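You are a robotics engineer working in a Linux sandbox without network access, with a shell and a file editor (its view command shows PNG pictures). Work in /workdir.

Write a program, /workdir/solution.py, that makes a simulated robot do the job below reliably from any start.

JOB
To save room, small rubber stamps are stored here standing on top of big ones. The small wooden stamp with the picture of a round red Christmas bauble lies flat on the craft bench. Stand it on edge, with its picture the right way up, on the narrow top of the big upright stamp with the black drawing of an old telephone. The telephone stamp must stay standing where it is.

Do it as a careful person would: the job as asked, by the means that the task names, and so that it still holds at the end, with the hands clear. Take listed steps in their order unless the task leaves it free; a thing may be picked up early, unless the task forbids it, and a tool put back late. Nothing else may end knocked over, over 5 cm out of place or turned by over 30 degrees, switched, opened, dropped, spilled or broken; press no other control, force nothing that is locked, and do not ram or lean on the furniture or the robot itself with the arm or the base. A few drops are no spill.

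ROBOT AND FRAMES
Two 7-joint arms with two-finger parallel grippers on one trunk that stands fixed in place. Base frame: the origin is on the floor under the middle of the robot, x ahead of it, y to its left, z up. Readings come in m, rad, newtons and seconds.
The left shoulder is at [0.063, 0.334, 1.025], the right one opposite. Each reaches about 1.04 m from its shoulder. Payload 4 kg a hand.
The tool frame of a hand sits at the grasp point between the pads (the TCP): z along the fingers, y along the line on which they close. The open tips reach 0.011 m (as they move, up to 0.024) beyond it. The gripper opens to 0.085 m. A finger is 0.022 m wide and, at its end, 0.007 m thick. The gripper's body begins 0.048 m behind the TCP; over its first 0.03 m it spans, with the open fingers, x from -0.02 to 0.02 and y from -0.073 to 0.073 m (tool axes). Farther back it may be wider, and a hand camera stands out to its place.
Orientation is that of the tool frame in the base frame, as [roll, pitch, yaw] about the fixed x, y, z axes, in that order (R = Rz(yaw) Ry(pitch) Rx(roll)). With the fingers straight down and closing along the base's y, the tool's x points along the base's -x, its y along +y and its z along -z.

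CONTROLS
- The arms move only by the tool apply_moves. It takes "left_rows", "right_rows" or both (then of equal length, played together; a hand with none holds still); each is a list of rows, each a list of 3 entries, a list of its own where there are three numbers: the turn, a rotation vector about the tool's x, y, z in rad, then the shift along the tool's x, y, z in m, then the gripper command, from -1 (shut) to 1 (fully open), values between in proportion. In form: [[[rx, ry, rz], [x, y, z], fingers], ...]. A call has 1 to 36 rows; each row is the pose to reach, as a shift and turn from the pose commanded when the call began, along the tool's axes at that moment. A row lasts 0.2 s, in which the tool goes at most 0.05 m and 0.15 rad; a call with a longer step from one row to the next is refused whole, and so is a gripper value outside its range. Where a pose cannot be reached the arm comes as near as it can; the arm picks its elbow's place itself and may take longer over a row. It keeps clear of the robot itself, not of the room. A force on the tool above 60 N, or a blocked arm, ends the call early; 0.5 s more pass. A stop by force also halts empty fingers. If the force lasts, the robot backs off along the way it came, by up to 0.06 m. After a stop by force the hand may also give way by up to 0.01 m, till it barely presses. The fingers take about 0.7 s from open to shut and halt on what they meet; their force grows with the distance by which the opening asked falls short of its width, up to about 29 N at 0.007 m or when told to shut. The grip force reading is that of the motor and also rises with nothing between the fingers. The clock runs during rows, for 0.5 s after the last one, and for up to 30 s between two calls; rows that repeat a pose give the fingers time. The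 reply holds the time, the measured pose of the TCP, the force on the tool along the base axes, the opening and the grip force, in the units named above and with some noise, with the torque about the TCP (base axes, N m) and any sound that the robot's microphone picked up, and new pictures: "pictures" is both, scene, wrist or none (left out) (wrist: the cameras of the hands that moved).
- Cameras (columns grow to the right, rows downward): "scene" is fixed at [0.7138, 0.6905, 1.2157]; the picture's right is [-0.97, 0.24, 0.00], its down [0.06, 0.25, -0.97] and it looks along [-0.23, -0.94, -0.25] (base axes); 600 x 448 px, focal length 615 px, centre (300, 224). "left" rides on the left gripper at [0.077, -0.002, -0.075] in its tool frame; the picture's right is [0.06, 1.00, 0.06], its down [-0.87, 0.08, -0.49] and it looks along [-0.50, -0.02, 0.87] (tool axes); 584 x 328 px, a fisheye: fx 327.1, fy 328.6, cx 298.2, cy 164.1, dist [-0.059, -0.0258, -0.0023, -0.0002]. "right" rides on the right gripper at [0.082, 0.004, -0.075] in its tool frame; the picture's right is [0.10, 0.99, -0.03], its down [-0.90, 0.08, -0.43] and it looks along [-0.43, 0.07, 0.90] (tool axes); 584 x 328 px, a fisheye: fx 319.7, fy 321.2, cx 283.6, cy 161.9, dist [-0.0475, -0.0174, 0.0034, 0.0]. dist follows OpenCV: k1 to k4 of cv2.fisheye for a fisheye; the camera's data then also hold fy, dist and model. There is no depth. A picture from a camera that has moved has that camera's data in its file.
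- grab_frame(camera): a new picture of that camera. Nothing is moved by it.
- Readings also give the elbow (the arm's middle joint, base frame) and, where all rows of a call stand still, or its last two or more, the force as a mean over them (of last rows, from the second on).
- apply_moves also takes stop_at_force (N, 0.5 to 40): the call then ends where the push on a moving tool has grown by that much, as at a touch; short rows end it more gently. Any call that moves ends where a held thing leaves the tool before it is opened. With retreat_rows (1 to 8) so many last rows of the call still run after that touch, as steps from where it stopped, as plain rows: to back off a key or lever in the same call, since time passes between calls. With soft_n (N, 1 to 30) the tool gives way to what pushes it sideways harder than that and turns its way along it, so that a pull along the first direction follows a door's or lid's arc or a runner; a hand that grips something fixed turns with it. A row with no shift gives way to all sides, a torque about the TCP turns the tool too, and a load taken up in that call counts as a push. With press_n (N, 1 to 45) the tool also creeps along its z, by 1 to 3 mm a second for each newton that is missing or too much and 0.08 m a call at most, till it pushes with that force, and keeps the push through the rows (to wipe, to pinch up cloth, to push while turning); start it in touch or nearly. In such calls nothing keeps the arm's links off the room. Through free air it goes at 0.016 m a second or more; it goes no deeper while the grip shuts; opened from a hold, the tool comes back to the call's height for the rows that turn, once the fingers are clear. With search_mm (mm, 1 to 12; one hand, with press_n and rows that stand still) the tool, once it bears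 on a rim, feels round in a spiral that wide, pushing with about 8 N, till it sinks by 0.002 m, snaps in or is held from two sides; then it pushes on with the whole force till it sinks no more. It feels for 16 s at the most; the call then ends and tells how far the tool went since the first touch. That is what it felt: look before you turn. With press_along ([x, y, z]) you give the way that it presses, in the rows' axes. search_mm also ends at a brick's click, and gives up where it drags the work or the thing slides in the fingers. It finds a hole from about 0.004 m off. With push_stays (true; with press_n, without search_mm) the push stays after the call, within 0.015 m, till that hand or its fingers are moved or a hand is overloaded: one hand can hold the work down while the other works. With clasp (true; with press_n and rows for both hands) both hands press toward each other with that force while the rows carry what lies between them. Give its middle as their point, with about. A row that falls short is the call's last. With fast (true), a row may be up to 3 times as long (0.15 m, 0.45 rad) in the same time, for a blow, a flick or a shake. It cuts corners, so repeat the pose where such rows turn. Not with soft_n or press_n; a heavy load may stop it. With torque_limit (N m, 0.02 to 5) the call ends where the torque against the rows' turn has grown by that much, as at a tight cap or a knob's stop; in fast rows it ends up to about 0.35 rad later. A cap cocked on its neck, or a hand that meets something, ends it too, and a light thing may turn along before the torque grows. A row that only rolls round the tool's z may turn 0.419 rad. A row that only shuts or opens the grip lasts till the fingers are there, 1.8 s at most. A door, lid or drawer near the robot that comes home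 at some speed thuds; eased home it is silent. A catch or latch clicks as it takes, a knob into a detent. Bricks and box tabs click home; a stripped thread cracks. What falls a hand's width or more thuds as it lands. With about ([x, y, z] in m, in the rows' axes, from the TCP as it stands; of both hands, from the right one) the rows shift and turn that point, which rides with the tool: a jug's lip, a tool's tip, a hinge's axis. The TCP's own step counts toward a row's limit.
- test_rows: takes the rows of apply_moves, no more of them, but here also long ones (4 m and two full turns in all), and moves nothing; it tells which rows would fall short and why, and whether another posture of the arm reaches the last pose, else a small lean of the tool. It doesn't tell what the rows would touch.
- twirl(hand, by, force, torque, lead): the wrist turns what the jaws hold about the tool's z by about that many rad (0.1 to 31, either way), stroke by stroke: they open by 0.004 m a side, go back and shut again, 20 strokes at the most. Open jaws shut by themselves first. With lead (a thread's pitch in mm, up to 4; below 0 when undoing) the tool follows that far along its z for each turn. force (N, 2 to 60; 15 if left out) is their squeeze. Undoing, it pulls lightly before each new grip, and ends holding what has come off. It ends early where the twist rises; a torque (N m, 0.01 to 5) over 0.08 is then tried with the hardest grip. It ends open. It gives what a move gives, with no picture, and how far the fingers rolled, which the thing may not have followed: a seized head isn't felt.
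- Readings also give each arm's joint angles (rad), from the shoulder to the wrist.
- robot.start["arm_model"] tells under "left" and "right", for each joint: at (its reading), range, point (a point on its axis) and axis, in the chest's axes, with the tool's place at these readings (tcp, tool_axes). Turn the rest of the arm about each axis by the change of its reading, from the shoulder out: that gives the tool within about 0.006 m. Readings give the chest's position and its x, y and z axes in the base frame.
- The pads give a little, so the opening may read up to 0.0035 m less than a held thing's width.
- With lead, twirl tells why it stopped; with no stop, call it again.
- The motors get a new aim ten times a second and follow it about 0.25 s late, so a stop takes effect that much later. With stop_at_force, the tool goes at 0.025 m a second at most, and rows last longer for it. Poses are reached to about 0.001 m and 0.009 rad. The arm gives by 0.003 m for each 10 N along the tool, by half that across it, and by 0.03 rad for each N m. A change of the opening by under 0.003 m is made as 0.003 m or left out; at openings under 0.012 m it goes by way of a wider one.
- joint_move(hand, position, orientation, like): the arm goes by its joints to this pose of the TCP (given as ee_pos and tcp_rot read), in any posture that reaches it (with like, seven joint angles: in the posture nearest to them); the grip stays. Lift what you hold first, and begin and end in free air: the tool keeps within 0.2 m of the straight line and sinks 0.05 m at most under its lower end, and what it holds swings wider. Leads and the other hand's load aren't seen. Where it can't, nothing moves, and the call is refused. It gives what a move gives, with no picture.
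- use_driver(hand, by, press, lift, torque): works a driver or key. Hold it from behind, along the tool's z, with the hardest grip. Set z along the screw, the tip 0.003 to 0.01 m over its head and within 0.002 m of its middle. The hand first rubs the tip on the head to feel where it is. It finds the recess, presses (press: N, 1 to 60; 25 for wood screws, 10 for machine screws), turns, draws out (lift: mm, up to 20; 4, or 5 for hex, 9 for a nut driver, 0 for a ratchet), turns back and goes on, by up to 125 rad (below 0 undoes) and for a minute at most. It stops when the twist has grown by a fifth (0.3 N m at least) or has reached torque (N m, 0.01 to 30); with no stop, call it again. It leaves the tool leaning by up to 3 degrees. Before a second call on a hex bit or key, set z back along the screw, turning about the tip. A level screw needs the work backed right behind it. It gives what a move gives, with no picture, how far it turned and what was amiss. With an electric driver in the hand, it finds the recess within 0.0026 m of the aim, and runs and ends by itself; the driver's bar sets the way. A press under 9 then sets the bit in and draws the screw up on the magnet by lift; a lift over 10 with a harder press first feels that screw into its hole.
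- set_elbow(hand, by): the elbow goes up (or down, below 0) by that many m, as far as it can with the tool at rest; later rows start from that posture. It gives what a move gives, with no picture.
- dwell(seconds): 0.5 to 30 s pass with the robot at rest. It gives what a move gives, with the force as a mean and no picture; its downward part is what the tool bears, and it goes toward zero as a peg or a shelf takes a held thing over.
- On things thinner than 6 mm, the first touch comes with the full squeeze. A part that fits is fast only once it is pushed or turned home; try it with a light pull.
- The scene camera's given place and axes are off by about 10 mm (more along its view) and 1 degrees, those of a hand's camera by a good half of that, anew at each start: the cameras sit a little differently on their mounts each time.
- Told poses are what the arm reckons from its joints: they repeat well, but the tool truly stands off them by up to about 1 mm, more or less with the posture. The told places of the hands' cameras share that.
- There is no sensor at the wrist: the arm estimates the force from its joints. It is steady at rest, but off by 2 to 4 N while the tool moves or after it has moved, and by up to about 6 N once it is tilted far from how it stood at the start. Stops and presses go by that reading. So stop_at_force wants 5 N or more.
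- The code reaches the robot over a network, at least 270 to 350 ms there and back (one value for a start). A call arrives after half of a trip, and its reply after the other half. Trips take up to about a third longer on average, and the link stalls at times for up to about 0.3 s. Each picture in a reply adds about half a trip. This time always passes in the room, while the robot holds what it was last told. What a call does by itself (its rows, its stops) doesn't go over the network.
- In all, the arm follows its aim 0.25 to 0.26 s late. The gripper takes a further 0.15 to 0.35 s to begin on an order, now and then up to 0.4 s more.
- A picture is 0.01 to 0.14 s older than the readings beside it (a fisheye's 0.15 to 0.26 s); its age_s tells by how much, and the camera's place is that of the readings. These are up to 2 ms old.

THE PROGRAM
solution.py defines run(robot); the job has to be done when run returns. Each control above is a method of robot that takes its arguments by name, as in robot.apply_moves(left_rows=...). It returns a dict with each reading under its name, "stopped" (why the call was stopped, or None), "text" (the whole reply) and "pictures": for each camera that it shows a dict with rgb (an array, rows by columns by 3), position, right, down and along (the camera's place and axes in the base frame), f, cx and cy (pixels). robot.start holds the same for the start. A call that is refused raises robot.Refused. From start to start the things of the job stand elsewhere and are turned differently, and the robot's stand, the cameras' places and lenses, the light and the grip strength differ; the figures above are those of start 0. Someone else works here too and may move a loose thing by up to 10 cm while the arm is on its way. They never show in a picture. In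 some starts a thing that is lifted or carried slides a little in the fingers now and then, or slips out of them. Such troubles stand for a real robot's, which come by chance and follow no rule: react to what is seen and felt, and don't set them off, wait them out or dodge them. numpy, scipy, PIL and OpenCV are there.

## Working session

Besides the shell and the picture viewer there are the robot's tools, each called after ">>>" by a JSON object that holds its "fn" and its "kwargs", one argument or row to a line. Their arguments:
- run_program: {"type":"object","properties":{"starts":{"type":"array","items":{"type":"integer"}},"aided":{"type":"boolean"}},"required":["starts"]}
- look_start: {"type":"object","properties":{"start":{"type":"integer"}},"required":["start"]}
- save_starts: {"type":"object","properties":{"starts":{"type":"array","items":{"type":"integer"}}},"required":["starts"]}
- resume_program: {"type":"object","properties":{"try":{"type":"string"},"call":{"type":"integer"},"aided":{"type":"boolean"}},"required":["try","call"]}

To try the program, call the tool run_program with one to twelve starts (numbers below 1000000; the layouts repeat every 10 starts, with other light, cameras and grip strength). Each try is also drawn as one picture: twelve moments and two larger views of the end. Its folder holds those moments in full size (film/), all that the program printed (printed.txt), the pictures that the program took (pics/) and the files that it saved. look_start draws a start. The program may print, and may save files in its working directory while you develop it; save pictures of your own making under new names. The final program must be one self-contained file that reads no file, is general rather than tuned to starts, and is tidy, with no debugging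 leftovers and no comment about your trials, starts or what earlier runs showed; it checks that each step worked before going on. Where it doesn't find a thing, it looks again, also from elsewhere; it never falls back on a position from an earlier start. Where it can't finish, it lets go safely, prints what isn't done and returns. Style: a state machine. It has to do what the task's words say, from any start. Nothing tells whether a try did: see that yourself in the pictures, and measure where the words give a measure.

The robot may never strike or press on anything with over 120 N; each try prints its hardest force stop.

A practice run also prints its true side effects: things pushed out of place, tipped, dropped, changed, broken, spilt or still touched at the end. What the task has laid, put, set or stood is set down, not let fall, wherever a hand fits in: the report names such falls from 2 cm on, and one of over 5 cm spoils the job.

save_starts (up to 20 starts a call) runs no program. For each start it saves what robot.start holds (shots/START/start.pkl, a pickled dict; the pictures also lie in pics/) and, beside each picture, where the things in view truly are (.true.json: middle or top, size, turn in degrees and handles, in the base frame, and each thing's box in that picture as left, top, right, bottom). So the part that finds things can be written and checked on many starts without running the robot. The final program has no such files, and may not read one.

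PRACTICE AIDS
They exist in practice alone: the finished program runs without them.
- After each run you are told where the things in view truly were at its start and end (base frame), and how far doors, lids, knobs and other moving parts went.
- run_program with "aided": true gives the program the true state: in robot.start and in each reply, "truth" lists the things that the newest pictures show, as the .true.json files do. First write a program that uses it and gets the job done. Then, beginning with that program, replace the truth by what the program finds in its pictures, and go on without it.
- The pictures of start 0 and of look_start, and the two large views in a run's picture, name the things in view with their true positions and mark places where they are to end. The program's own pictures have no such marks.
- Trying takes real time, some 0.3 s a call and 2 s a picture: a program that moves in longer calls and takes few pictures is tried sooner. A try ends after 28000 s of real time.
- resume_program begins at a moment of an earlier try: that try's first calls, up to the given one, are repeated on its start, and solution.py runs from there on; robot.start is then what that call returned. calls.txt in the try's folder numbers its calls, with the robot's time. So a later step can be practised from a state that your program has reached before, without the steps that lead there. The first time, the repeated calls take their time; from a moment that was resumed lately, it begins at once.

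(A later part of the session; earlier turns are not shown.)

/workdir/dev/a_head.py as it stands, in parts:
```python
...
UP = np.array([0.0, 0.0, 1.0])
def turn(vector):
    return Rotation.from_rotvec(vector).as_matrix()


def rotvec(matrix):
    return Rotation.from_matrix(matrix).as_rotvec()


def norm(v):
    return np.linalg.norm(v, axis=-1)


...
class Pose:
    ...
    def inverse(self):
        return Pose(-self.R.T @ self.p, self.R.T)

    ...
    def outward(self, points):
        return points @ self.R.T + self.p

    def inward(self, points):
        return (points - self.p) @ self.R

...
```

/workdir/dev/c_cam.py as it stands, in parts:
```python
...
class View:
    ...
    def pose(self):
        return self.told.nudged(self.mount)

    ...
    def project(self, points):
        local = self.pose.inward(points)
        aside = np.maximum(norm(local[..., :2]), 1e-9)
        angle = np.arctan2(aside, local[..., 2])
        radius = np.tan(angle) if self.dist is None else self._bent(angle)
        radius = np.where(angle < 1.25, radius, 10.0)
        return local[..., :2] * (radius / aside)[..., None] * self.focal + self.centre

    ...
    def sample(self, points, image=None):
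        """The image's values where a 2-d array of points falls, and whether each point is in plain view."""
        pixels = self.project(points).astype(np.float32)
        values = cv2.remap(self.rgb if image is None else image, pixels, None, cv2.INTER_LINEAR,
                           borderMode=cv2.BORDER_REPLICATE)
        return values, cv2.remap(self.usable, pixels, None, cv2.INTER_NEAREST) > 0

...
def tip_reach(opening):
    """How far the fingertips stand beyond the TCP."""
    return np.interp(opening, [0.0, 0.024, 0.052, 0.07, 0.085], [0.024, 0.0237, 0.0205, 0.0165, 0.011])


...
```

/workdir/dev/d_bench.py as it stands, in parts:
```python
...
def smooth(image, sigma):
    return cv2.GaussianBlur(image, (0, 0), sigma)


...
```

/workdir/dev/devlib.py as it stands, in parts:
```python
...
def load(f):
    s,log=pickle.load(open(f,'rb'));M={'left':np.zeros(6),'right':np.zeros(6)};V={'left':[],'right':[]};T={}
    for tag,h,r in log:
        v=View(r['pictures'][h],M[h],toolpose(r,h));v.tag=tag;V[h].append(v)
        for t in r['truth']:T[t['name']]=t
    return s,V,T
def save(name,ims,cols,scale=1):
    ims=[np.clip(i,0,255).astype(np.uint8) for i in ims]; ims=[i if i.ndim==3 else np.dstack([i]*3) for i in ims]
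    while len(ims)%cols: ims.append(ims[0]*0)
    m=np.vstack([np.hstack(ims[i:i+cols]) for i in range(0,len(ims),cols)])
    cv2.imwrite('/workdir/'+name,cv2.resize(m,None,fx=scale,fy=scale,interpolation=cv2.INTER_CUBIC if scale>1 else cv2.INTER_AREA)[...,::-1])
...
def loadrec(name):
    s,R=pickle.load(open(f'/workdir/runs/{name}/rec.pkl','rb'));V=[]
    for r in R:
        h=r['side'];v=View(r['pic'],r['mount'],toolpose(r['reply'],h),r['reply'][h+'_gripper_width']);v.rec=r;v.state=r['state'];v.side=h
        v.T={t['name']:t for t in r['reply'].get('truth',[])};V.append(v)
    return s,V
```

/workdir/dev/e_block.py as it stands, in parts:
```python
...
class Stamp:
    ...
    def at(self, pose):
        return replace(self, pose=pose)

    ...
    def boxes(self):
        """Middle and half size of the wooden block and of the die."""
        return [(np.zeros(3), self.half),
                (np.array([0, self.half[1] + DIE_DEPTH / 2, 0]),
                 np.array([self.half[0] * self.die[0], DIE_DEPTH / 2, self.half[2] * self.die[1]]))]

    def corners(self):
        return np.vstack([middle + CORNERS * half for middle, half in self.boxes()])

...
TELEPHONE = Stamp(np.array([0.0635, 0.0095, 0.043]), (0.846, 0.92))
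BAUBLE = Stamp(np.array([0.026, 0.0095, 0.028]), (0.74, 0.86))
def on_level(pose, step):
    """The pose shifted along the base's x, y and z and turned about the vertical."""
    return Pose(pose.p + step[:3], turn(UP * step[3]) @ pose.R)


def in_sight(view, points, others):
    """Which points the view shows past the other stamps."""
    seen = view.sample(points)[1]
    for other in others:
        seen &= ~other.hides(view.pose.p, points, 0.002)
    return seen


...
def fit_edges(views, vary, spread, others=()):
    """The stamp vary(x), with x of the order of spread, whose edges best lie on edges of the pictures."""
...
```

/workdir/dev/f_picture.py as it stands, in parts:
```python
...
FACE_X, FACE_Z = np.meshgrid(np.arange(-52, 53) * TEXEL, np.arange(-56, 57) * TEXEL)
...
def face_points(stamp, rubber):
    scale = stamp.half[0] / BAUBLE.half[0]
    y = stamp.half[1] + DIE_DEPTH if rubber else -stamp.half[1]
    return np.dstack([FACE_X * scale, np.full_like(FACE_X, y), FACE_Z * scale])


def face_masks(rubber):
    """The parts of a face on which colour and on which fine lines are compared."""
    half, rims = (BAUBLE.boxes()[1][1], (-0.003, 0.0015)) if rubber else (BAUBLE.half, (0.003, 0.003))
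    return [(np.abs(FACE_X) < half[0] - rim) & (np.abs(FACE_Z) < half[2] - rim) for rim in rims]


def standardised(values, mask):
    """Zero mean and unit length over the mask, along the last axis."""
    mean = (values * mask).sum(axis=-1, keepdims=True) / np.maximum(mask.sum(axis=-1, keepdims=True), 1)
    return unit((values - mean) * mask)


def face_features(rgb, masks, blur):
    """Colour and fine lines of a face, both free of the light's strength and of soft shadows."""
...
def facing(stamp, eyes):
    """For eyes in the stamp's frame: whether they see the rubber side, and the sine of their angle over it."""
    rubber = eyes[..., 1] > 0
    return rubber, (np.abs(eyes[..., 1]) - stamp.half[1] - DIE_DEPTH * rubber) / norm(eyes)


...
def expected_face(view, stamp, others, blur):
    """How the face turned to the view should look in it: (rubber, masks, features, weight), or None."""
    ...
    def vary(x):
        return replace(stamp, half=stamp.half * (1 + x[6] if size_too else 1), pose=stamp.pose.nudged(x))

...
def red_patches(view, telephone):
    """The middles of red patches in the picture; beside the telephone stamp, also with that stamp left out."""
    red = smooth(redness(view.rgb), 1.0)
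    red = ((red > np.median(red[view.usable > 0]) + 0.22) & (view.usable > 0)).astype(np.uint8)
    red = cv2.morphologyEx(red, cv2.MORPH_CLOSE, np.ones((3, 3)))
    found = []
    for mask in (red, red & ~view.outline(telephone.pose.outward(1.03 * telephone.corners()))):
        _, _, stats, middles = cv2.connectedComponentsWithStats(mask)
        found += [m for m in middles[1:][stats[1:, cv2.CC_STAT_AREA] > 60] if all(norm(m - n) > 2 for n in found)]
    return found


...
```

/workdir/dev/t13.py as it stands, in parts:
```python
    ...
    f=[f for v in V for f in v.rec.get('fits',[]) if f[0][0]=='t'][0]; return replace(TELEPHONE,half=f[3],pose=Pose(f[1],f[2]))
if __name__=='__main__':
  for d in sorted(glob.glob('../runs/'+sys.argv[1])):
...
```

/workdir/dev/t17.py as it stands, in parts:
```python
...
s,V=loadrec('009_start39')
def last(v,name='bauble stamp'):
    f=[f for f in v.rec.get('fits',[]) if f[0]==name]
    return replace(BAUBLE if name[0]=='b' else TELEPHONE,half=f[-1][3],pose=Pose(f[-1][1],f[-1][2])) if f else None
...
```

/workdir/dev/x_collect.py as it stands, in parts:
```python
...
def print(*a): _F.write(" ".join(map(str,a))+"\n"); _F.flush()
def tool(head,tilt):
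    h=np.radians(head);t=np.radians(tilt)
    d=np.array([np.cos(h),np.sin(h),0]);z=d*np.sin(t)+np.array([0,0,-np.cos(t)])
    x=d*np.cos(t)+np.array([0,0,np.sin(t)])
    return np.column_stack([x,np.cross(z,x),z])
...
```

View /workdir/runs/011_start26/film.png

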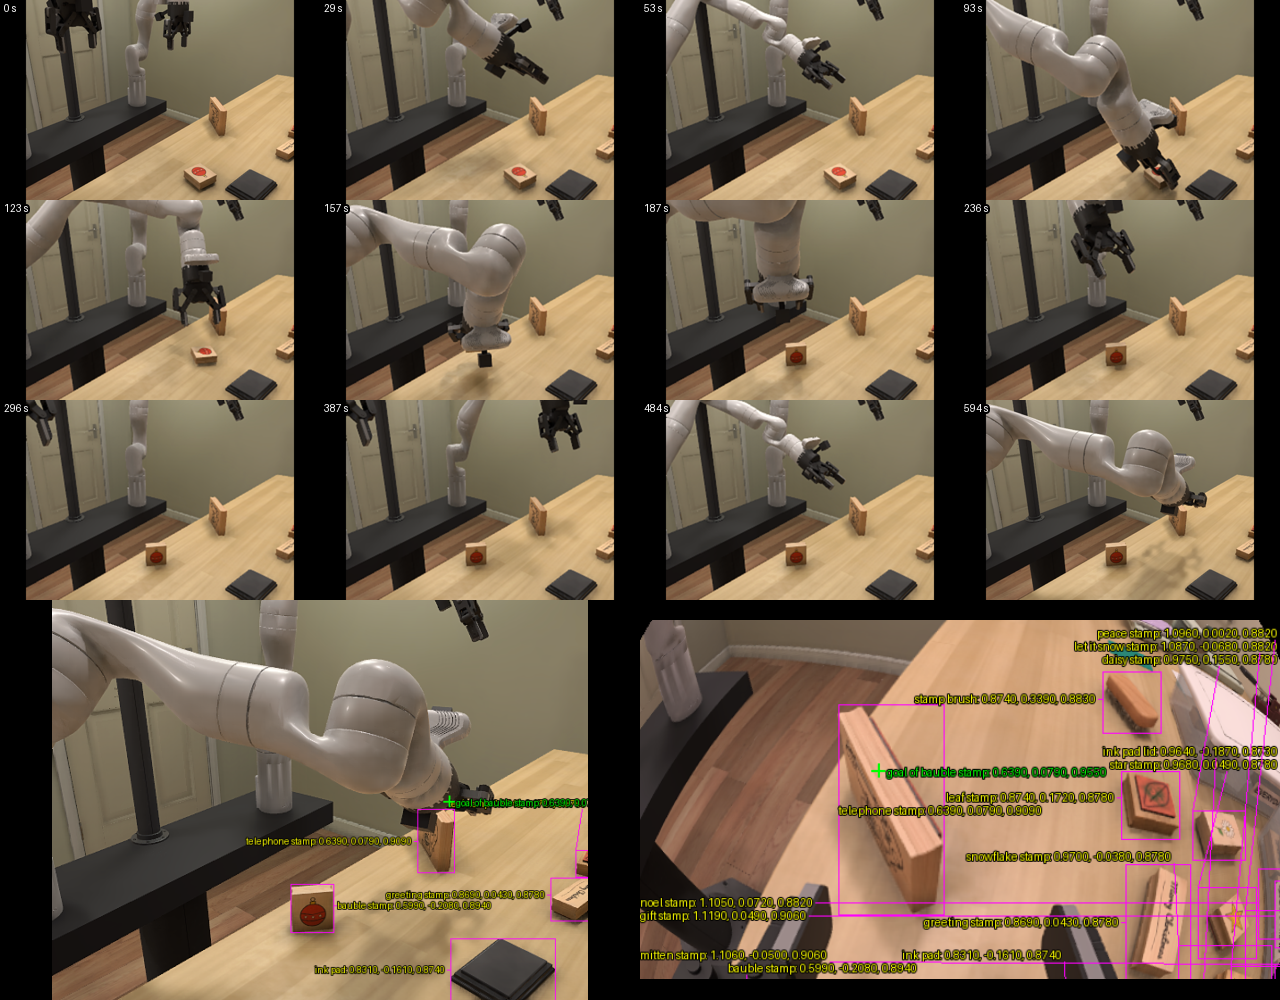

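```bash
cd /workdir/dev; cat > ds.py <<'E'
from devlib import *
from f_picture import *
def fits(v,name='bauble stamp'):
    return [replace(BAUBLE if name[0]=='b' else TELEPHONE,half=f[3],pose=Pose(f[1],f[2])) for f in v.rec.get('fits',[]) if f[0]==name]
def snap(R):
    axis=R[:,np.abs(R[2]).argmax()]; l=np.cross(axis*np.sign(axis[2]),UP); return turn(l)@R
def resting(name):
    """(view, true stamp, telephone) for views in which the stamp rests as it was set down"""
    s,V=loadrec(name); out=[]; R=None; tel={}; T=None
    for i,v in enumerate(V):
        for f in fits(v,'telephone stamp'):
            if v.state=='survey': tel.setdefault(v.side,f)
    for i,v in enumerate(V):
        v.name=f'{name[-2:]}:{i}'
        t=v.T.get('bauble stamp')
        if v.state in('lift','aim'): R=None
        if v.state=='lower' and fits(v): R=snap(fits(v)[-1].pose.R); T=None; continue
        if R is not None and t:
            T=T or t
            if t['tilt']!=T['tilt'] or abs(t['yaw']-T['yaw'])>3: R=None; continue
            Rr=R
            if abs(R[2,0])<.5:
                d=(np.radians(t['yaw'])-np.arctan2(R[1,0],R[0,0])+np.pi/2)%np.pi-np.pi/2; Rr=turn(UP*d)@R
            out.append((v,BAUBLE.at(Pose(np.array(t['centre'])-Rr[:,1]*.0025,Rr)),tel.get(v.side) or list(tel.values())[0]))
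    return out
RUNS=[f'011_start{k}' for k in (20,21,22,23,24,25,26,27,28,39)]
if __name__=='__main__':
    ims=[]
    for n in RUNS:
        D=resting(n); c=[]
        for v,st,tel in D:
            r,sp=facing(st,st.pose.inward(v.pose.p)); e=expected_face(v,st,[tel],1.0)
            if r and e and e[1][0].mean()>.6: c.append((e[3],v,st,sp))
        print(n,len(D),len(c))
        for w,v,st,sp in sorted(c,key=lambda e:-e[0])[:12:3]:
            im=v.sample(st.pose.outward(face_points(st,True)))[0][::-1]; im=im*200/np.percentile(im[20:-20,20:-20],99)
            im=cv2.resize(im,None,fx=2,fy=2,interpolation=cv2.INTER_CUBIC); cv2.putText(im,f'{v.name} {sp:.2f}',(2,12),0,.45,(0,255,0)); ims.append(im)
    save('o.png',ims,8)
E
python3 ds.py
```

```text
011_start20 76 38
011_start21 124 79
011_start22 79 42
011_start23 81 43
011_start24 121 75
011_start25 125 71
011_start26 63 20
011_start27 143 43
011_start28 105 53
011_start39 86 38
```

View /workdir/o.png

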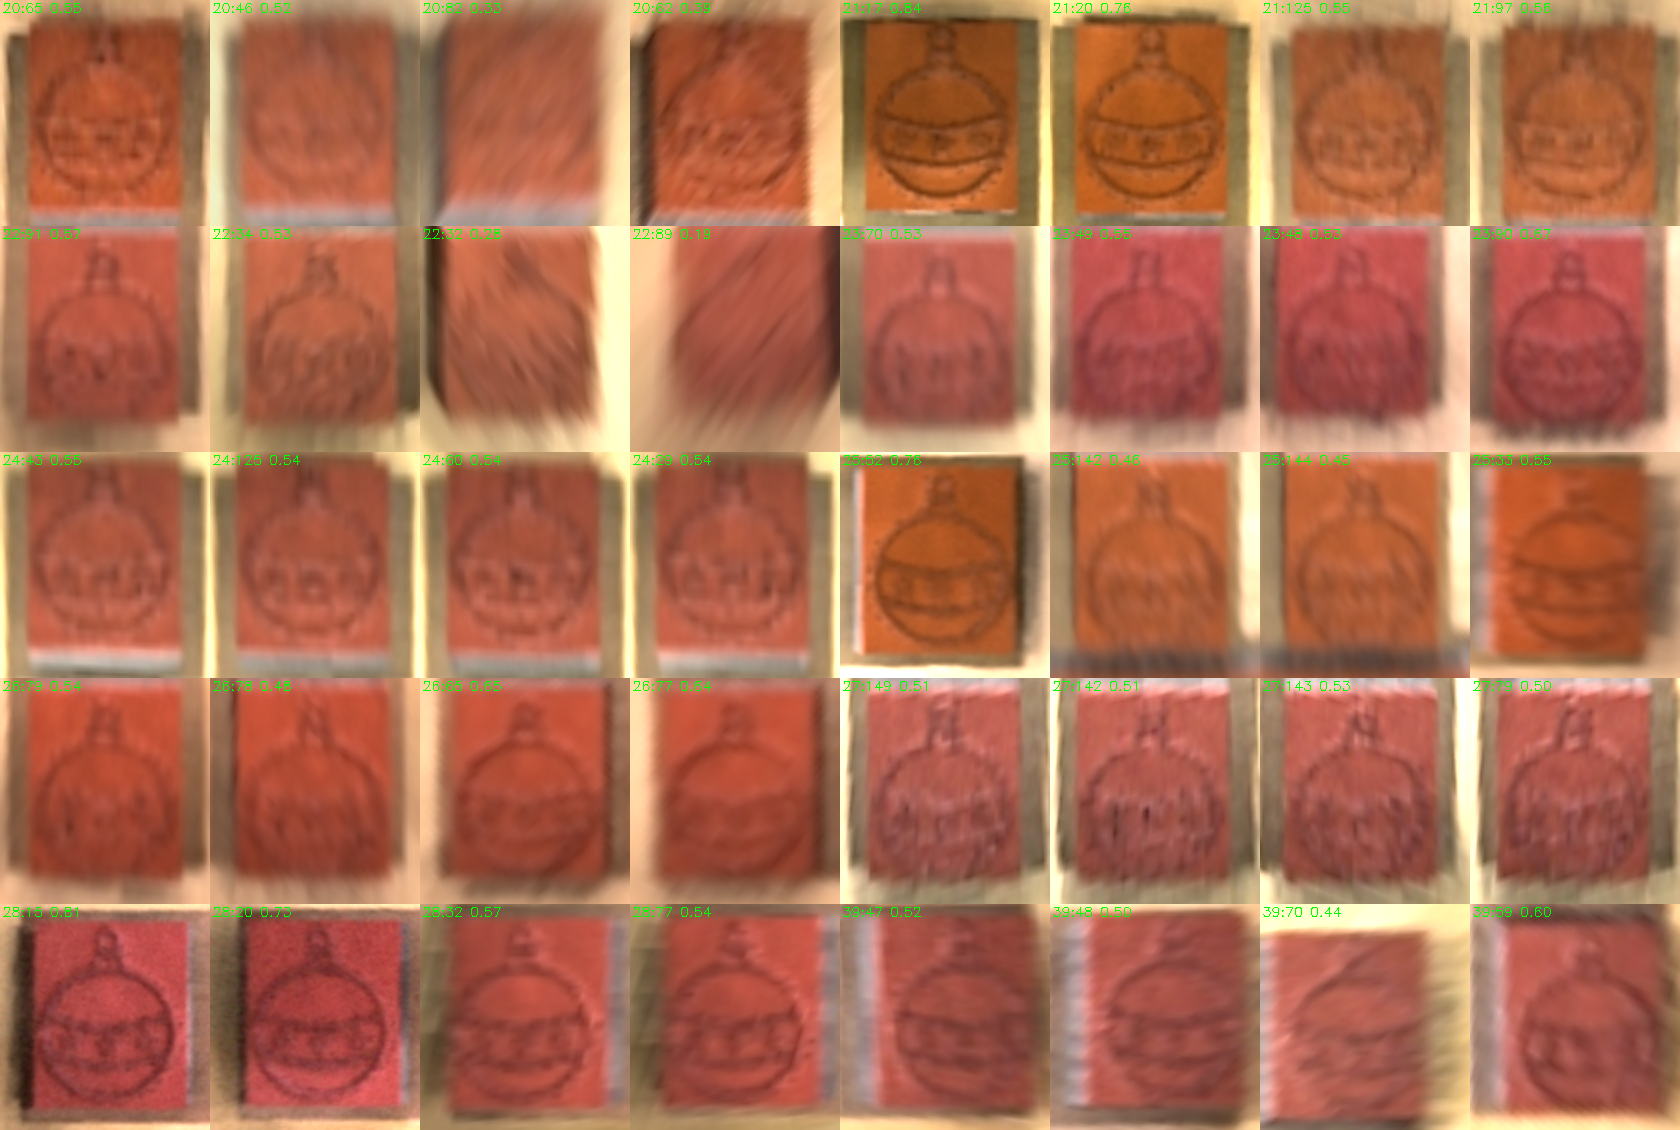

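```bash
cd /workdir/dev; cat > t18.py <<'E'
from ds import *
s,V=loadrec('009_start39'); ims=[]
def top(v,st,sz=1,zz=0.86):
    x,y=np.meshgrid(np.arange(-30,30,.075)/1e3,np.arange(-12,18,.075)/1e3)
    im=v.sample(st.pose.outward(np.dstack([x,y,0*x+sz*st.half[2]*zz])))[0].copy()
    for yy in (9.5,11.5,13,14.5): im[int((yy+12)/.075),::6]=(0,255,0)
    return im
for i in (148,150): ims.append(top(V[i],fits(V[i])[-1]))
for n in ('011_start22','011_start20'):
    c=[]
    for v,st,tel in resting(n):
        e=st.pose.inward(v.pose.p); 
        if abs(e[2])/norm(e)>.93 and v.sample(st.pose.outward(st.corners())[None])[1].all(): c.append((norm(e),v,st,np.sign(e[2])))
    for d,v,st,sg in sorted(c,key=lambda e:e[0])[:1]: print(v.name,d); ims.append(top(v,st,sg))
save('o.png',ims,2)
E
python3 t18.py
```

```text
22:22 0.1917780421919927
20:21 0.1938608923402648
```

View /workdir/o.png

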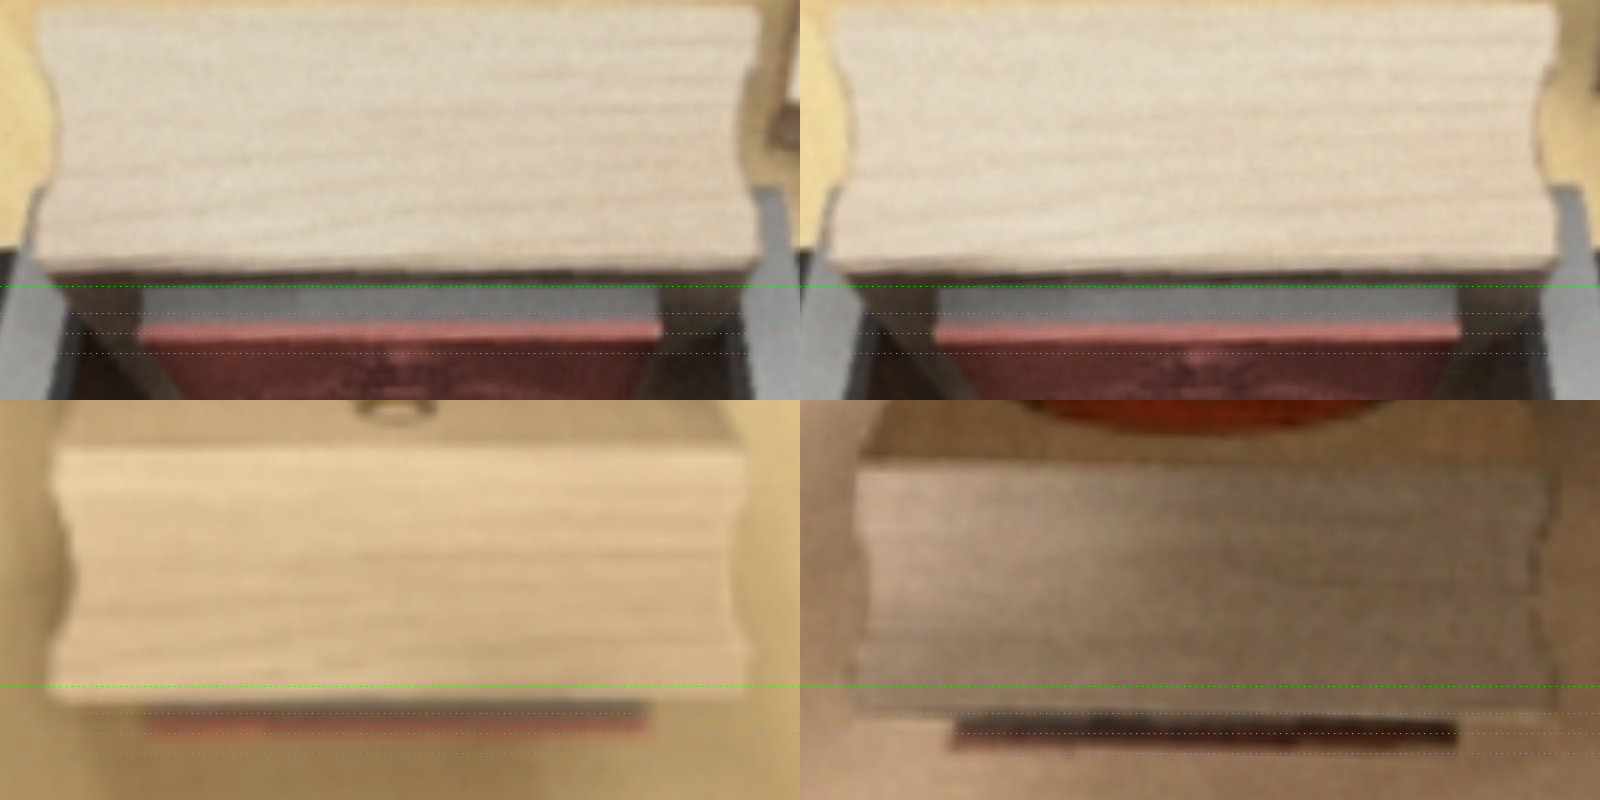

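```bash
cd /workdir/dev; cat > t19.py <<'E'
from ds import *
import f_picture as F
def shapes(x,z):
    x=np.abs(x)
    ball = np.hypot(x, z + 4.2) - 16.05
    cap = np.maximum(x - 3.2, np.abs(z - 13.45) - 2.05)
    ring = np.hypot(x, z - 18.6) - 2.6
    stars = np.minimum(np.hypot(x - 9.35, z + 6.15), np.hypot(x, z + 7.25)) - 1.75
    band = np.abs(z + 5.13 + 2.7 * np.cos(x / 8.75)) - 4.63
    return np.min([np.maximum(np.abs(ball) - 0.1, -cap), np.maximum(np.abs(band), ball),np.abs(cap), np.abs(ring), np.abs(stars) + 0.1], axis=0)
def pts(st): 
    k=st.half[0]/BAUBLE.half[0]; return np.dstack([FACE_X*k,0*FACE_X+st.half[1]+.004,FACE_Z*k])
def cover(d): return np.clip(.5-d/.5,0,1).astype(np.float32)
def at(eye,h):
    P=1000*pts(BAUBLE); w=1000*eye-P; Q=P+h*w/w[...,1:2]; return Q[...,0],Q[...,2]
DIE=1000*BAUBLE.boxes()[1][1]
def plate(eye): return cover(np.min([np.maximum(abs(x)-DIE[0],abs(z)-DIE[2]) for x,z in (at(eye,h) for h in (0,-1.5))],axis=0))
def kern(v,st,soft):
    pixels = v.project(st.pose.outward(pts(st))[56:58, 52:54]); stretch = np.array([pixels[0, 1] - pixels[0, 0], pixels[1, 0] - pixels[0, 0]])
    k=np.exp(-0.5 * (norm(np.dstack(np.meshgrid(*[np.arange(-12, 13)] * 2)) @ stretch) / soft) ** 2); return k/k.sum(), abs(np.linalg.det(stretch))
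def redfit(v,vary,spread,others):
    spread=np.array(spread); x=np.zeros(len(spread))
    for blur in (4.,2.,1.):
        st=vary(x*spread); seen=in_sight(v,st.pose.outward(pts(st)),others); masks=[m&seen for m in face_masks(True)]
        k,a=kern(v,st,1.); m=cv2.filter2D(plate(st.pose.inward(v.pose.p)),-1,k)[...,None]
        face=(m*np.float32((190,100,90))**2.2+(1-m)*np.float32((170,150,133))**2.2)**(1/2.2)
        f=face_features(face,masks,blur)[0]; w=.4*np.sqrt(min(a,1)*masks[0].sum())
        def d(s):
            s=vary(s*spread); return w*(face_features(v.sample(s.pose.outward(pts(s)))[0],masks,blur)[0]-f)
        S=np.array([(d(x+p)-d(x-p))/.2 for p in np.eye(len(x))*.1])
        for _ in range(7): x=x-np.linalg.solve(S@S.T+np.eye(len(x)),S@d(x)+x)
    return replace(vary(x*spread),score=1-.5*(d(x)**2).sum()/w**2),w
if __name__=='__main__':
    out=[]
    for n in RUNS:
        c=[]
        for v,st,tel in resting(n):
            r,sp=facing(st,st.pose.inward(v.pose.p)); e=r and sp>.3 and expected_face(v,st,[tel],1.0)
            if e and e[1][1].sum()>.9*face_masks(True)[1].sum(): c.append((e[3],v,st,sp,tel))
        for w,v,st,sp,tel in sorted(c,key=lambda e:-e[0])[:12:2]:
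            f,w=redfit(v,lambda x: st.at(on_level(st.pose,x)),[.004,.004,.003,.15],[tel])
            print(v.name,round(sp,2),round(w),round(f.score,2),(st.pose.inward(f.pose.p)*1e3).round(1),np.degrees(rotvec(f.pose.R@st.pose.R.T))[2].round(1))
            out.append((v.name,v.sample(f.pose.outward(pts(f)))[0],f.pose.inward(v.pose.p),f.pose.R[2],kern(v,f,.9),in_sight(v,f.pose.outward(pts(f)),[tel])))
    for n,ids in (('009_start39',[(55,55),(56,56),(57,57),(58,58),(61,61),(72,72),(84,84),(86,86),(86,87),(86,88),(105,106),(105,107),(119,120),(119,121),(133,134),(133,135),(151,153),(151,156)]),):
        s,V=loadrec(n)
        for a,b in ids:
            st=fits(V[a])[-1]; v=V[b]
            if v.state in('lift','aim','lower'):
                held=V[a].tool.inverse()@st.pose; st=st.at(v.tool@held)
                f,w=redfit(v,lambda x: st.at(v.tool@Pose(held.p+x[:3],turn(x[3:])@held.R)),[0.002, 0.001, 0.002, 0.01, 0.05, 0.01],[])
            else: f,w=redfit(v,lambda x: st.at(on_level(st.pose,x)),[.004,.004,.003,.15],[])
            print(b,v.state,round(w),round(f.score,2),(st.pose.inward(f.pose.p)*1e3).round(1),np.degrees(rotvec(st.pose.R.T@f.pose.R)).round(1))
            out.append((f'9_39:{b}',v.sample(f.pose.outward(pts(f)))[0],f.pose.inward(v.pose.p),f.pose.R[2],kern(v,f,.9),in_sight(v,f.pose.outward(pts(f)),[])))
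    pickle.dump(out,open('rub.pkl','wb'))
E
time python3 t19.py
```

```text
20:65 0.55 17 0.96 [-0.  -0.3  1.9] -0.1
20:23 0.53 17 0.97 [-0.3  0.   1.9] 0.6
20:84 0.52 17 0.96 [-0.1 -0.1  3.2] 0.6
20:82 0.33 13 0.95 [0.9 0.8 4. ] -0.5
20:61 0.39 13 0.97 [0.4 0.3 1.6] -0.8
20:80 0.36 12 0.86 [-1.7  1.8  0.8] 1.1
21:17 0.84 33 0.99 [-0.7 -0.5  0.4] -0.4
21:22 0.77 31 0.99 [-0.8 -0.7  0.7] -0.1
21:26 0.39 20 0.98 [ 1.  -0.5  3.1] -0.4
21:125 0.55 18 0.98 [ 0.5 -1.1  1.6] -0.3
21:124 0.55 18 0.98 [ 0.4 -1.2  1.6] -0.4
21:67 0.55 18 0.98 [ 0.7 -1.   1.7] -0.2
22:91 0.57 17 0.97 [-0.2 -1.7 -1.9] 0.5
22:30 0.51 17 0.97 [ 0.7 -1.3 -1.9] -0.6
22:72 0.53 17 0.96 [ 1.  -1.4 -1.9] -0.7
23:70 0.53 19 0.95 [-0.7 -1.7 -3.3] 0.7
23:50 0.55 18 0.96 [-2.8 -2.5 -2.4] -0.5
23:51 0.55 17 0.96 [-2.8 -2.6 -2.4] -0.7
23:48 0.53 17 0.96 [-1.5 -2.9 -2.4] 1.0
23:82 0.73 17 0.97 [-1.1 -1.4 -1.5] 0.3
23:89 0.67 17 0.96 [-1.  -1.8 -1.1] 0.5
24:43 0.55 17 0.97 [-0.3  0.8  3.8] 0.7
24:124 0.54 17 0.97 [-0.3  0.7  3.6] 0.6
24:61 0.54 17 0.98 [-0.6  1.   3.6] 0.6
24:60 0.54 17 0.97 [-0.6  0.4  3.7] 0.5
24:30 0.54 17 0.97 [-0.8  0.8  3.6] 0.2
24:93 0.54 17 0.97 [-0.6  0.7  3.6] 0.5
25:52 0.76 32 0.99 [ 0.1 -0.4  1.3] 0.4
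25:150 0.61 27 0.99 [-0.3  0.4 -0.3] 0.4
25:133 0.45 20 0.98 [ 1.  -1.2 -2.1] 0.4
25:144 0.45 20 0.98 [ 0.8 -1.3 -2.3] 0.6
25:129 0.42 19 0.98 [ 2.1 -1.5 -2.8] -0.0
25:96 0.49 17 0.98 [ 2.  -1.7  0.9] 0.0
26:79 0.54 18 0.96 [-0.  -0.6 -1.1] 0.1
26:31 0.51 18 0.97 [ 0.7 -0.9 -0.8] 1.1
26:48 0.45 16 0.97 [-0.9 -0.4 -1.3] -1.0
26:65 0.65 14 0.97 [-0.4 -0.3  0.4] -2.1
26:39 0.64 12 0.98 [-0.8 -0.   0.2] -2.2
26:44 0.61 11 0.98 [-0.5 -0.7  0.2] -1.4
27:149 0.51 17 0.96 [-0.7 -0.2 -1.4] -0.5
27:141 0.51 17 0.96 [-1.  -0.  -1.3] -0.4
27:157 0.51 17 0.96 [-1.2 -0.3 -1.8] -0.4
27:143 0.53 17 0.96 [-0.6 -0.4 -1.9] 0.6
27:73 0.53 17 0.96 [-0.6 -0.6 -2.3] 0.6
27:136 0.5 17 0.96 [-0.7 -0.7 -1.8] 0.8
28:15 0.81 39 0.98 [0.1 0.1 0.1] 1.2
28:21 0.73 36 0.98 [-0.1 -1.   0.8] 0.6
28:76 0.57 19 0.98 [-0.3  0.1  1.2] 0.3
28:32 0.57 19 0.99 [-0.8  0.3  0.6] 0.6
28:33 0.54 19 0.98 [-0.4  0.3  0.6] 0.4
28:99 0.46 18 0.98 [-2.5 -1.1 -0.2] 0.6
39:47 0.52 17 0.97 [1.8 2.3 1.6] -0.2
39:51 0.53 17 0.97 [1.9 1.6 0.6] 0.2
39:68 0.45 15 0.98 [ 1.4 -0.9 -1.3] 0.1
39:70 0.44 15 0.98 [ 1.8 -1.6 -0.1] -0.2
39:104 0.6 12 0.98 [1.7 2.6 0.8] 0.3
39:74 0.49 12 0.97 [ 0.4  0.  -1.5] -0.4
55 locate 24 1.0 [ 0.1 -0.1  0.6] [-0.  -0.2 -0. ]
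56 approach 35 0.99 [-0.1 -1.7  0.1] [0.  0.2 0. ]
57 grasp 35 0.99 [-0.1  0.1 -0.4] [0.  0.3 0. ]
58 lift 34 0.99 [-0.1  0.   0.2] [-1.9  0.1 -0. ]
61 lower 35 0.99 [-0.1  0.5 -0.1] [ 0.2 -0.3 -0. ]
72 grasp 38 0.99 [ 0.3 -0.4  0.4] [ 0.  -0.6  0. ]
84 approach 32 1.0 [ 0.4 -1.8 -0.8] [ 0.  -0.3 -0. ]
86 lift 38 0.99 [ 0.3 -0.9  0.2] [-2.2 -0.2  0.2]
87 aim 34 0.94 [ 0.3 -3.3 -0.2] [1.8 0.4 0.1]
88 lift 35 0.94 [-0.1 -2.7  0. ] [1.9 0.1 0.1]
106 aim 36 0.93 [-0.   0.6 -1.6] [ 3.5 -0.2  0.1]
107 lift 34 0.92 [ 0.2  0.4 -1.3] [1.9 0.1 0. ]
120 aim 34 0.97 [ 0.1 -1.6 -3. ] [-3.7 -0.   0.1]
121 lift 36 0.96 [ 0.5 -2.4 -3.8] [-1.4 -0.2  0.3]
134 aim 36 0.9 [-0.3 -2.7 -4. ] [8.2 0.7 0.7]
135 lift 36 0.94 [ 0.2 -3.1 -3.7] [2.9 0.6 0.4]
153 locate 25 0.98 [-0.   0.1  1.1] [0.  0.  0.4]
156 locate 14 0.98 [-0.3  1.   0.7] [0.  0.  0.1]
real	0m39.953s
user	0m39.545s
sys	0m0.942s
```

```bash
cd /workdir/dev; cat > t20.py <<'E'
from t19 import *
import t19, e_block
def spread_out(values, mask, sigma):
    return smooth(values * mask, sigma) / np.maximum(smooth(mask.astype(np.float32), sigma), 1e-3)
def ff(rgb,masks,blur):
    g=CH(rgb); m=masks[0]
    lines = spread_out(g, m, blur) - spread_out(g, m, 2 * blur)
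    contrast = spread_out(lines ** 2, m, 6 + 2 * blur)
    return [standardised((lines / np.sqrt(contrast + contrast.mean() + 1e-9)).ravel(),m.ravel())]
import os
if not os.path.exists('cases.pkl'):
    C=[]
    for n in RUNS:
        c=[]
        for v,st,tel in resting(n):
            r,sp=facing(st,st.pose.inward(v.pose.p)); e=r and sp>.3 and expected_face(v,st,[tel],1.0)
            if e and e[1][1].sum()>.9*face_masks(True)[1].sum(): c.append((e[3],v,st,sp,tel))
        C+=[(v,st,tel) for w,v,st,sp,tel in sorted(c,key=lambda e:-e[0])[:12:2]]
    H=[]
    s,V=loadrec('009_start39')
    for a,bs in ((85,(86,87,88,89)),(104,(105,106,107,108)),(118,(119,120,121,122)),(132,(133,134,135,136)),(57,(58,59,60,61)),(78,(79,80,81,82)),(145,(147,148,149,150))):
        st=fits(V[a])[-1]; st.pose.p[2]=.852+.0145; held=V[a+(a==145)].tool.inverse()@st.pose
        for b in bs: V[b].name=f'9_39:{b}'; H.append((V[b],st.at(V[b].tool@held),None))
    for n in RUNS:
        s,V=loadrec(n)
        for i,v in enumerate(V):
            if v.state in('lift','aim','lower') and fits(v) and facing(BAUBLE,fits(v)[-1].pose.inward(v.pose.p))[0]: v.name=f'{n[-2:]}:{i}'; H.append((v,fits(v)[-1],v.T.get('bauble stamp')))
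    for e in C+H: e[0].rec=None
    pickle.dump((C,H),open('cases.pkl','wb'))
C,H=pickle.load(open('cases.pkl','rb'))
if __name__=='__main__':
    e_block.DIE_DEPTH=.004
    E={k:[] for k in 'abc'}
    for v,st,tel in C:
        t19.face_features=F.face_features
        a,w=redfit(v,lambda x: st.at(on_level(st.pose,x)),[.004,.004,.003,.15],[tel])
        t19.face_features=ff; CH=redness
        b,w=redfit(v,lambda x: st.at(on_level(st.pose,x)),[.004,.004,.003,.15],[tel])
        c=fit_edges([v],lambda x: st.at(on_level(a.pose,x)),[.002,.002,.002,.03],[tel])
        for k,f in zip('abc',(a,b,c)): d=(f.pose.p-st.pose.p)*1e3; E[k].append([d@np.cross(UP,st.pose.R[:,1]),d@st.pose.R[:,1],d[2],np.degrees(rotvec(f.pose.R@st.pose.R.T))[2],f.score])
    for k in E: e=np.array(E[k]); print(k,e.mean(0).round(2),e.std(0).round(2),e.min(0).round(2),e.max(0).round(2))
    for v,st,t in H:
        held=v.tool.inverse()@st.pose; vf=lambda held: lambda x: st.at(v.tool@Pose(held.p+x[:3],turn(x[3:])@held.R)); sp=[0.002, 0.001, 0.002, 0.01, 0.05, 0.01]
        t19.face_features=F.face_features; a,w=redfit(v,vf(held),sp,[])
        t19.face_features=ff; b,w=redfit(v,vf(held),sp,[])
        c=fit_edges([v],vf(v.tool.inverse()@b.pose),[.0015,.0005,.0015,.005,.04,.005])
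        print(v.name,v.state,round(facing(st,st.pose.inward(v.pose.p))[1],2),*[f'| {f.score:.2f} {(st.pose.inward(f.pose.p)*1e3).round(1)} {np.degrees(rotvec(f.pose.R@st.pose.R.T))@v.tool.R[:,1]:.1f}' for f in (a,b,c)], t and ((st.pose.inward(np.array(t['centre']))*1e3-(0,2.5,0)).round(1),t['tilt'],np.degrees(np.arccos(st.pose.R[2,2])).round(1)))
E
time python3 t20.py
```

```text
a [ 0.16 -0.42 -1.73  0.06  0.97] [0.99 1.11 1.13 0.7  0.02] [-2.14 -2.9  -4.02 -2.2   0.86] [2.82 2.6  0.42 1.17 0.99]
b [ 0.3  -0.79 -1.73  0.07  0.77] [1.05 1.33 0.94 0.71 0.06] [-2.17 -3.65 -3.55 -2.66  0.64] [ 2.96  2.21 -0.08  1.49  0.87]
c [ 0.27 -1.64 -3.    0.14  0.44] [1.1  1.19 1.34 0.38 0.05] [-1.95 -4.27 -5.37 -1.07  0.32] [ 3.14  1.64 -0.1   0.95  0.53]
9_39:86 lift 0.88 | 0.99 [ 1.3 -5.8 -0.6] -1.7 | 0.92 [ 1.3 -6.2 -0.6] -1.3 | 0.38 [ 1.2 -6.5 -1. ] 0.7 None
9_39:87 aim 0.88 | 0.93 [ 1.1 -7.2 -0.5] -0.6 | 0.62 [ 0.9 -5.8  1.4] -8.3 | 0.18 [ 1.2 -6.3  0.3] -6.1 None
9_39:88 lift 0.88 | 0.93 [ 0.7 -7.  -0.5] 0.6 | 0.61 [ 0.6 -6.5  1.4] -6.9 | 0.20 [ 0.9 -6.6  0.4] -4.8 None
9_39:89 lift 0.88 | 0.93 [ 0.7 -7.3 -0.8] -0.2 | 0.61 [ 0.6 -7.6  0.6] -4.4 | 0.22 [ 0.4 -8.9 -0.3] -3.0 None
9_39:105 lift 0.89 | 0.99 [ 0.3 -6.2  0.1] 0.1 | 0.93 [ 0.2 -6.6  0.1] 0.7 | 0.36 [ 0.2 -6.6 -0.3] 2.7 None
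9_39:106 aim 0.89 | 0.93 [-0.2 -4.2 -1.7] 3.5 | 0.57 [-0.6 -5.7 -0.2] 1.1 | 0.24 [-0.6 -5.4 -0.6] 2.9 None
9_39:107 lift 0.89 | 0.92 [ 0.2 -4.1 -1.9] 4.7 | 0.54 [-0.3 -5.2  0.3] -1.0 | 0.21 [-0.3 -5.1  0.2] -0.1 None
9_39:108 lift 0.89 | 0.92 [ 0.2 -3.8 -1.6] 5.0 | 0.52 [-0.2 -4.   0.8] -1.7 | 0.22 [-0.1 -3.7  0.8] -1.4 None
9_39:119 lift 0.88 | 0.99 [ 0.3 -6.1  0.1] -1.9 | 0.93 [ 0.3 -6.4  0.1] -1.8 | 0.38 [ 0.3 -6.8 -0.2] -0.6 None
9_39:120 aim 0.88 | 0.97 [-0.2 -5.  -2.3] -7.4 | 0.28 [ 1.  -1.5 -0.4] -2.6 | 0.22 [ 1.2 -3.  -1.1] -1.4 None
9_39:121 lift 0.88 | 0.96 [ 0.1 -6.3 -3.1] -4.8 | 0.40 [ 0.2 -7.2 -2.9] 2.7 | 0.27 [ 0.7 -5.7 -2.6] 4.3 None
9_39:122 lift 0.88 | 0.96 [-0.1 -7.6 -3.7] -1.2 | 0.37 [-0.2 -6.7 -2.6] 1.7 | 0.31 [ -0.1 -10.   -3.9] 0.1 None
9_39:133 lift 0.87 | 0.98 [ 0.5 -5.3  0. ] 2.2 | 0.91 [ 0.6 -5.8  0.4] 1.2 | 0.37 [ 0.6 -6.   0.5] 0.6 None
9_39:134 aim 0.87 | 0.84 [-0.5 -1.1 -6.5] 19.0 | 0.15 [ 0.8 -4.1  0.9] 1.4 | 0.15 [ 0.7 -4.7 -3.5] 1.6 None
9_39:135 lift 0.87 | 0.90 [-0.  -3.3 -5.9] 15.2 | 0.16 [ 1.2 -4.7  0.4] 5.0 | 0.16 [ 1.5 -4.8 -3.6] 2.7 None
9_39:136 lift 0.87 | 0.94 [ 0.1 -4.6 -5.5] 12.1 | 0.14 [ 0.9 -5.   1. ] 1.1 | 0.18 [ 0.9 -7.1 -3.3] 2.2 None
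9_39:58 lift 0.85 | 0.99 [-0.4 -4.9 -0.5] -0.2 | 0.90 [-0.2 -5.  -1.3] -2.9 | 0.37 [-0.2 -5.7 -0.9] -1.1 None
9_39:59 aim 0.85 | 0.99 [-0.2 -4.8 -0.7] -1.5 | 0.89 [-0.4 -5.1 -1. ] -2.6 | 0.37 [-0.3 -5.6 -1.1] -2.7 None
9_39:60 aim 0.85 | 0.99 [-0.1 -5.1 -0.7] -0.9 | 0.89 [-0.3 -5.3 -1.1] -2.5 | 0.41 [-0.2 -5.9 -1.2] -3.0 None
9_39:61 lower 0.85 | 0.99 [-0.3 -4.8 -0.9] -0.7 | 0.89 [-0.3 -5.  -1.3] -2.5 | 0.42 [-0.3 -5.6 -1.4] -2.6 None
9_39:79 lift 0.86 | 0.98 [ 0.  -5.   0.4] -2.3 | 0.81 [ 1.6 -2.6  0.8] -9.5 | 0.25 [ 1.1 -2.5  0.6] -7.7 None
9_39:80 aim 0.86 | 0.99 [ 0.3 -5.2  0.6] -2.3 | 0.90 [ 0.1 -5.7  0.6] -1.5 | 0.41 [ 0.2 -6.2  0.6] -1.6 None
9_39:81 aim 0.86 | 0.99 [ 0.4 -5.7  0.7] -2.6 | 0.89 [ 0.1 -6.1  0.7] -1.2 | 0.42 [ 0.1 -6.5  0.8] -1.2 None
9_39:82 lower 0.86 | 0.99 [ 0.3 -5.6  1. ] -2.5 | 0.89 [-0.1 -6.   0.9] -0.8 | 0.44 [ 0.  -6.5  1. ] -0.9 None
9_39:147 lift 0.2 | -0.00 [3.6 0.8 0.5] -0.9 | 0.09 [0.9 0.8 3.1] 0.4 | 0.17 [ 0.7 -1.2  4. ] -1.7 None
9_39:148 aim 0.2 | 0.16 [ 0.6 -1.4 -3.3] 0.7 | 0.00 [-0.8 -1.8 -8.6] -1.3 | 0.18 [-1.3 -3.3 -9. ] -1.3 None
9_39:149 aim 0.2 | 0.35 [-0.1 -1.9 -7.5] -9.5 | 0.19 [ -1.1  -2.6 -12.1] -1.1 | 0.21 [ -0.5  -5.8 -13. ] 1.2 None
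9_39:150 lower 0.2 | -0.08 [-0.3 -0.7 -1.8] -1.1 | 0.03 [-0.3 -0.4 -2. ] -0.1 | 0.16 [-0.  -4.7 -2.5] -1.0 None
23:24 lift -0.02 | 0.73 [-1.2 -0.2  1.6] -1.3 | 0.13 [ 0.1 -0.   0.1] 0.0 | 0.25 [2.4 0.2 1.9] 0.5 (array([ 0.7, -0.4,  0.7]), 90, np.float64(90.0))
23:25 aim -0.02 | -0.13 [ 0.4 -0.   0.6] 0.6 | 0.50 [ 0.6 -0.   1.1] 0.1 | 0.23 [2.6 0.5 2.2] -0.2 (array([1.6, 0.2, 1.4]), 0, np.float64(0.3))
23:26 aim -0.02 | 0.40 [0.2 0.1 0.2] 1.5 | 0.56 [ 0.2 -0.1  0.7] 0.5 | 0.14 [1.7 0.6 2.2] 0.8 (array([0.8, 0.3, 1.5]), 0, np.float64(0.3))
23:27 lower -0.02 | -0.46 [-0.   0.1 -0.1] 0.1 | 0.13 [ 0.2 -0.1  0.3] 0.1 | 0.21 [1.7 0.8 2.2] 0.1 (array([1.4, 1. , 0.9]), 0, np.float64(0.2))
25:17 lift -0.08 | -0.16 [ 4.2 -0.3 -2.2] 1.3 | 0.30 [ 0.9  0.3 -1.2] -2.3 | 0.16 [-0.4  0.2 -0.6] -1.5 (array([-0.2,  0.5,  0.4]), 180, np.float64(179.9))
25:18 aim -0.08 | 0.98 [ 1.1  0.2 -0.4] -0.2 | 0.72 [ 1.5  0.2 -0.4] 1.7 | 0.22 [ 0.8  0.6 -0.2] 2.0 (array([ 0.3, -0.4, -0.9]), 90, np.float64(89.7))
25:19 aim -0.08 | 0.97 [ 0.6  0.3 -0.2] -0.3 | 0.79 [ 0.6  0.3 -0.2] 0.2 | 0.20 [-0.7  0.9  0.2] 0.6 (array([ 0.7, -0.1, -0.4]), 90, np.float64(89.7))
25:20 lower -0.08 | 0.96 [ 1.6  0.5 -0.6] -0.5 | 0.69 [ 1.7  0.2 -1. ] 1.6 | 0.18 [ 1.   0.7 -0.5] 1.4 (array([ 0.4, -0.6, -0.9]), 90, np.float64(89.9))
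25:123 lift -0.06 | 0.85 [-0.4  0.6 -2. ] 2.0 | 0.27 [-0.6  0.1 -0.9] 0.5 | 0.22 [ 0.   0.1 -0.5] 1.1 (array([-2.7,  0.3,  0.7]), 90, np.float64(90.0))
25:124 aim -0.05 | 0.83 [ 0.1 -0.1  0. ] 2.5 | 0.79 [ 0.2 -0.3  0.9] 1.5 | 0.22 [-1.1  0.8 -0. ] 0.1 (array([-2.9,  0.3, -0.1]), 0, np.float64(0.4))
25:125 aim -0.05 | 0.69 [-0.4  0.  -0.4] 3.6 | 0.63 [-0.   0.   0.3] 1.6 | 0.13 [-0.8  0.8 -0.1] 2.2 (array([-3.2,  0.1,  0.3]), 0, np.float64(0.2))
25:126 lower -0.05 | 0.85 [ 0.3 -0.4  0.4] 1.4 | 0.72 [-0.2  0.1  0.4] 2.3 | 0.15 [-0.7  0.2  0.1] 2.2 (array([-3.1, -0. ,  0.2]), 0, np.float64(0.2))
27:67 lift -0.09 | -0.08 [ 4.1 -0.1  1.7] -1.3 | -0.13 [ 4.  -1.6  0.9] -0.9 | 0.15 [ 3.6  0.  -0.3] -2.3 (array([-1.7, -0.7, -0.5]), 90, np.float64(90.0))
27:68 aim -0.09 | -0.16 [ 8.7 -0.6  4.2] -0.9 | 0.32 [ 0.  -0.   2.2] 1.3 | 0.13 [-0.2  0.   2.2] 1.2 (array([-0.7,  0.3, -0.2]), 0, np.float64(0.2))
27:69 aim -0.09 | -0.13 [10.1 -0.5  4.3] 1.2 | 0.33 [0.6 0.1 1.7] 1.7 | 0.15 [-1.4  0.2  0.4] 2.8 (array([-0.9,  0.9, -0.8]), 0, np.float64(0.2))
27:70 lower -0.09 | -0.11 [ 9.4 -0.4  4. ] 2.4 | 0.30 [1.4 0.2 0.8] 1.3 | 0.14 [-0.9  0.2 -0.3] 3.4 (array([-0.5,  0.1,  0. ]), 0, np.float64(0.2))
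39:24 lift -0.1 | -0.01 [ 3.7  0.4 -1.7] -2.1 | 0.14 [1.3 0.2 0.4] -2.9 | 0.14 [-0.3  0.3  1.1] -1.7 (array([-0.3,  1.8, -0.1]), 180, np.float64(179.7))
real	1m18.922s
user	1m17.241s
sys	0m2.639s
```

```bash
cd /workdir/dev; cat > t21.py <<'E'
from ds import *
ims=[]
for n,ids in (('009_start39',(87,134,5,38,16,17)),('011_start25',(17,16,124)),):
    s,V=loadrec(n)
    for i in ids:
        v=V[i]; o=v.rec['reply'][v.side+'_gripper_width']; im=(255*(v.rgb/255)**.6).astype(np.uint8)
        cs,_=cv2.findContours(v.usable,cv2.RETR_LIST,cv2.CHAIN_APPROX_NONE); cv2.drawContours(im,cs,-1,(0,255,0),1)
        m=np.zeros(im.shape[:2],np.uint8)
        for side in (-1,1):
            for wide,outline in ((0.012,((0,.001),(.014,.001),(0,-.036),(.014,-.036))),(0.018,((.006,-.036),(.033,-.043),(.04,-.058),(.002,-.058)))):
                m[v.outline(v.tool.outward(np.array([(x,side*(o/2+y),tip_reach(o)+z) for x in(-wide,wide) for y,z in outline])))]=1
        cs,_=cv2.findContours(m,cv2.RETR_LIST,cv2.CHAIN_APPROX_NONE); cv2.drawContours(im,cs,-1,(0,200,255),1)
        ims.append(im)
save('o.png',ims,3)
E
python3 t21.py
```

```text
(no output)
```

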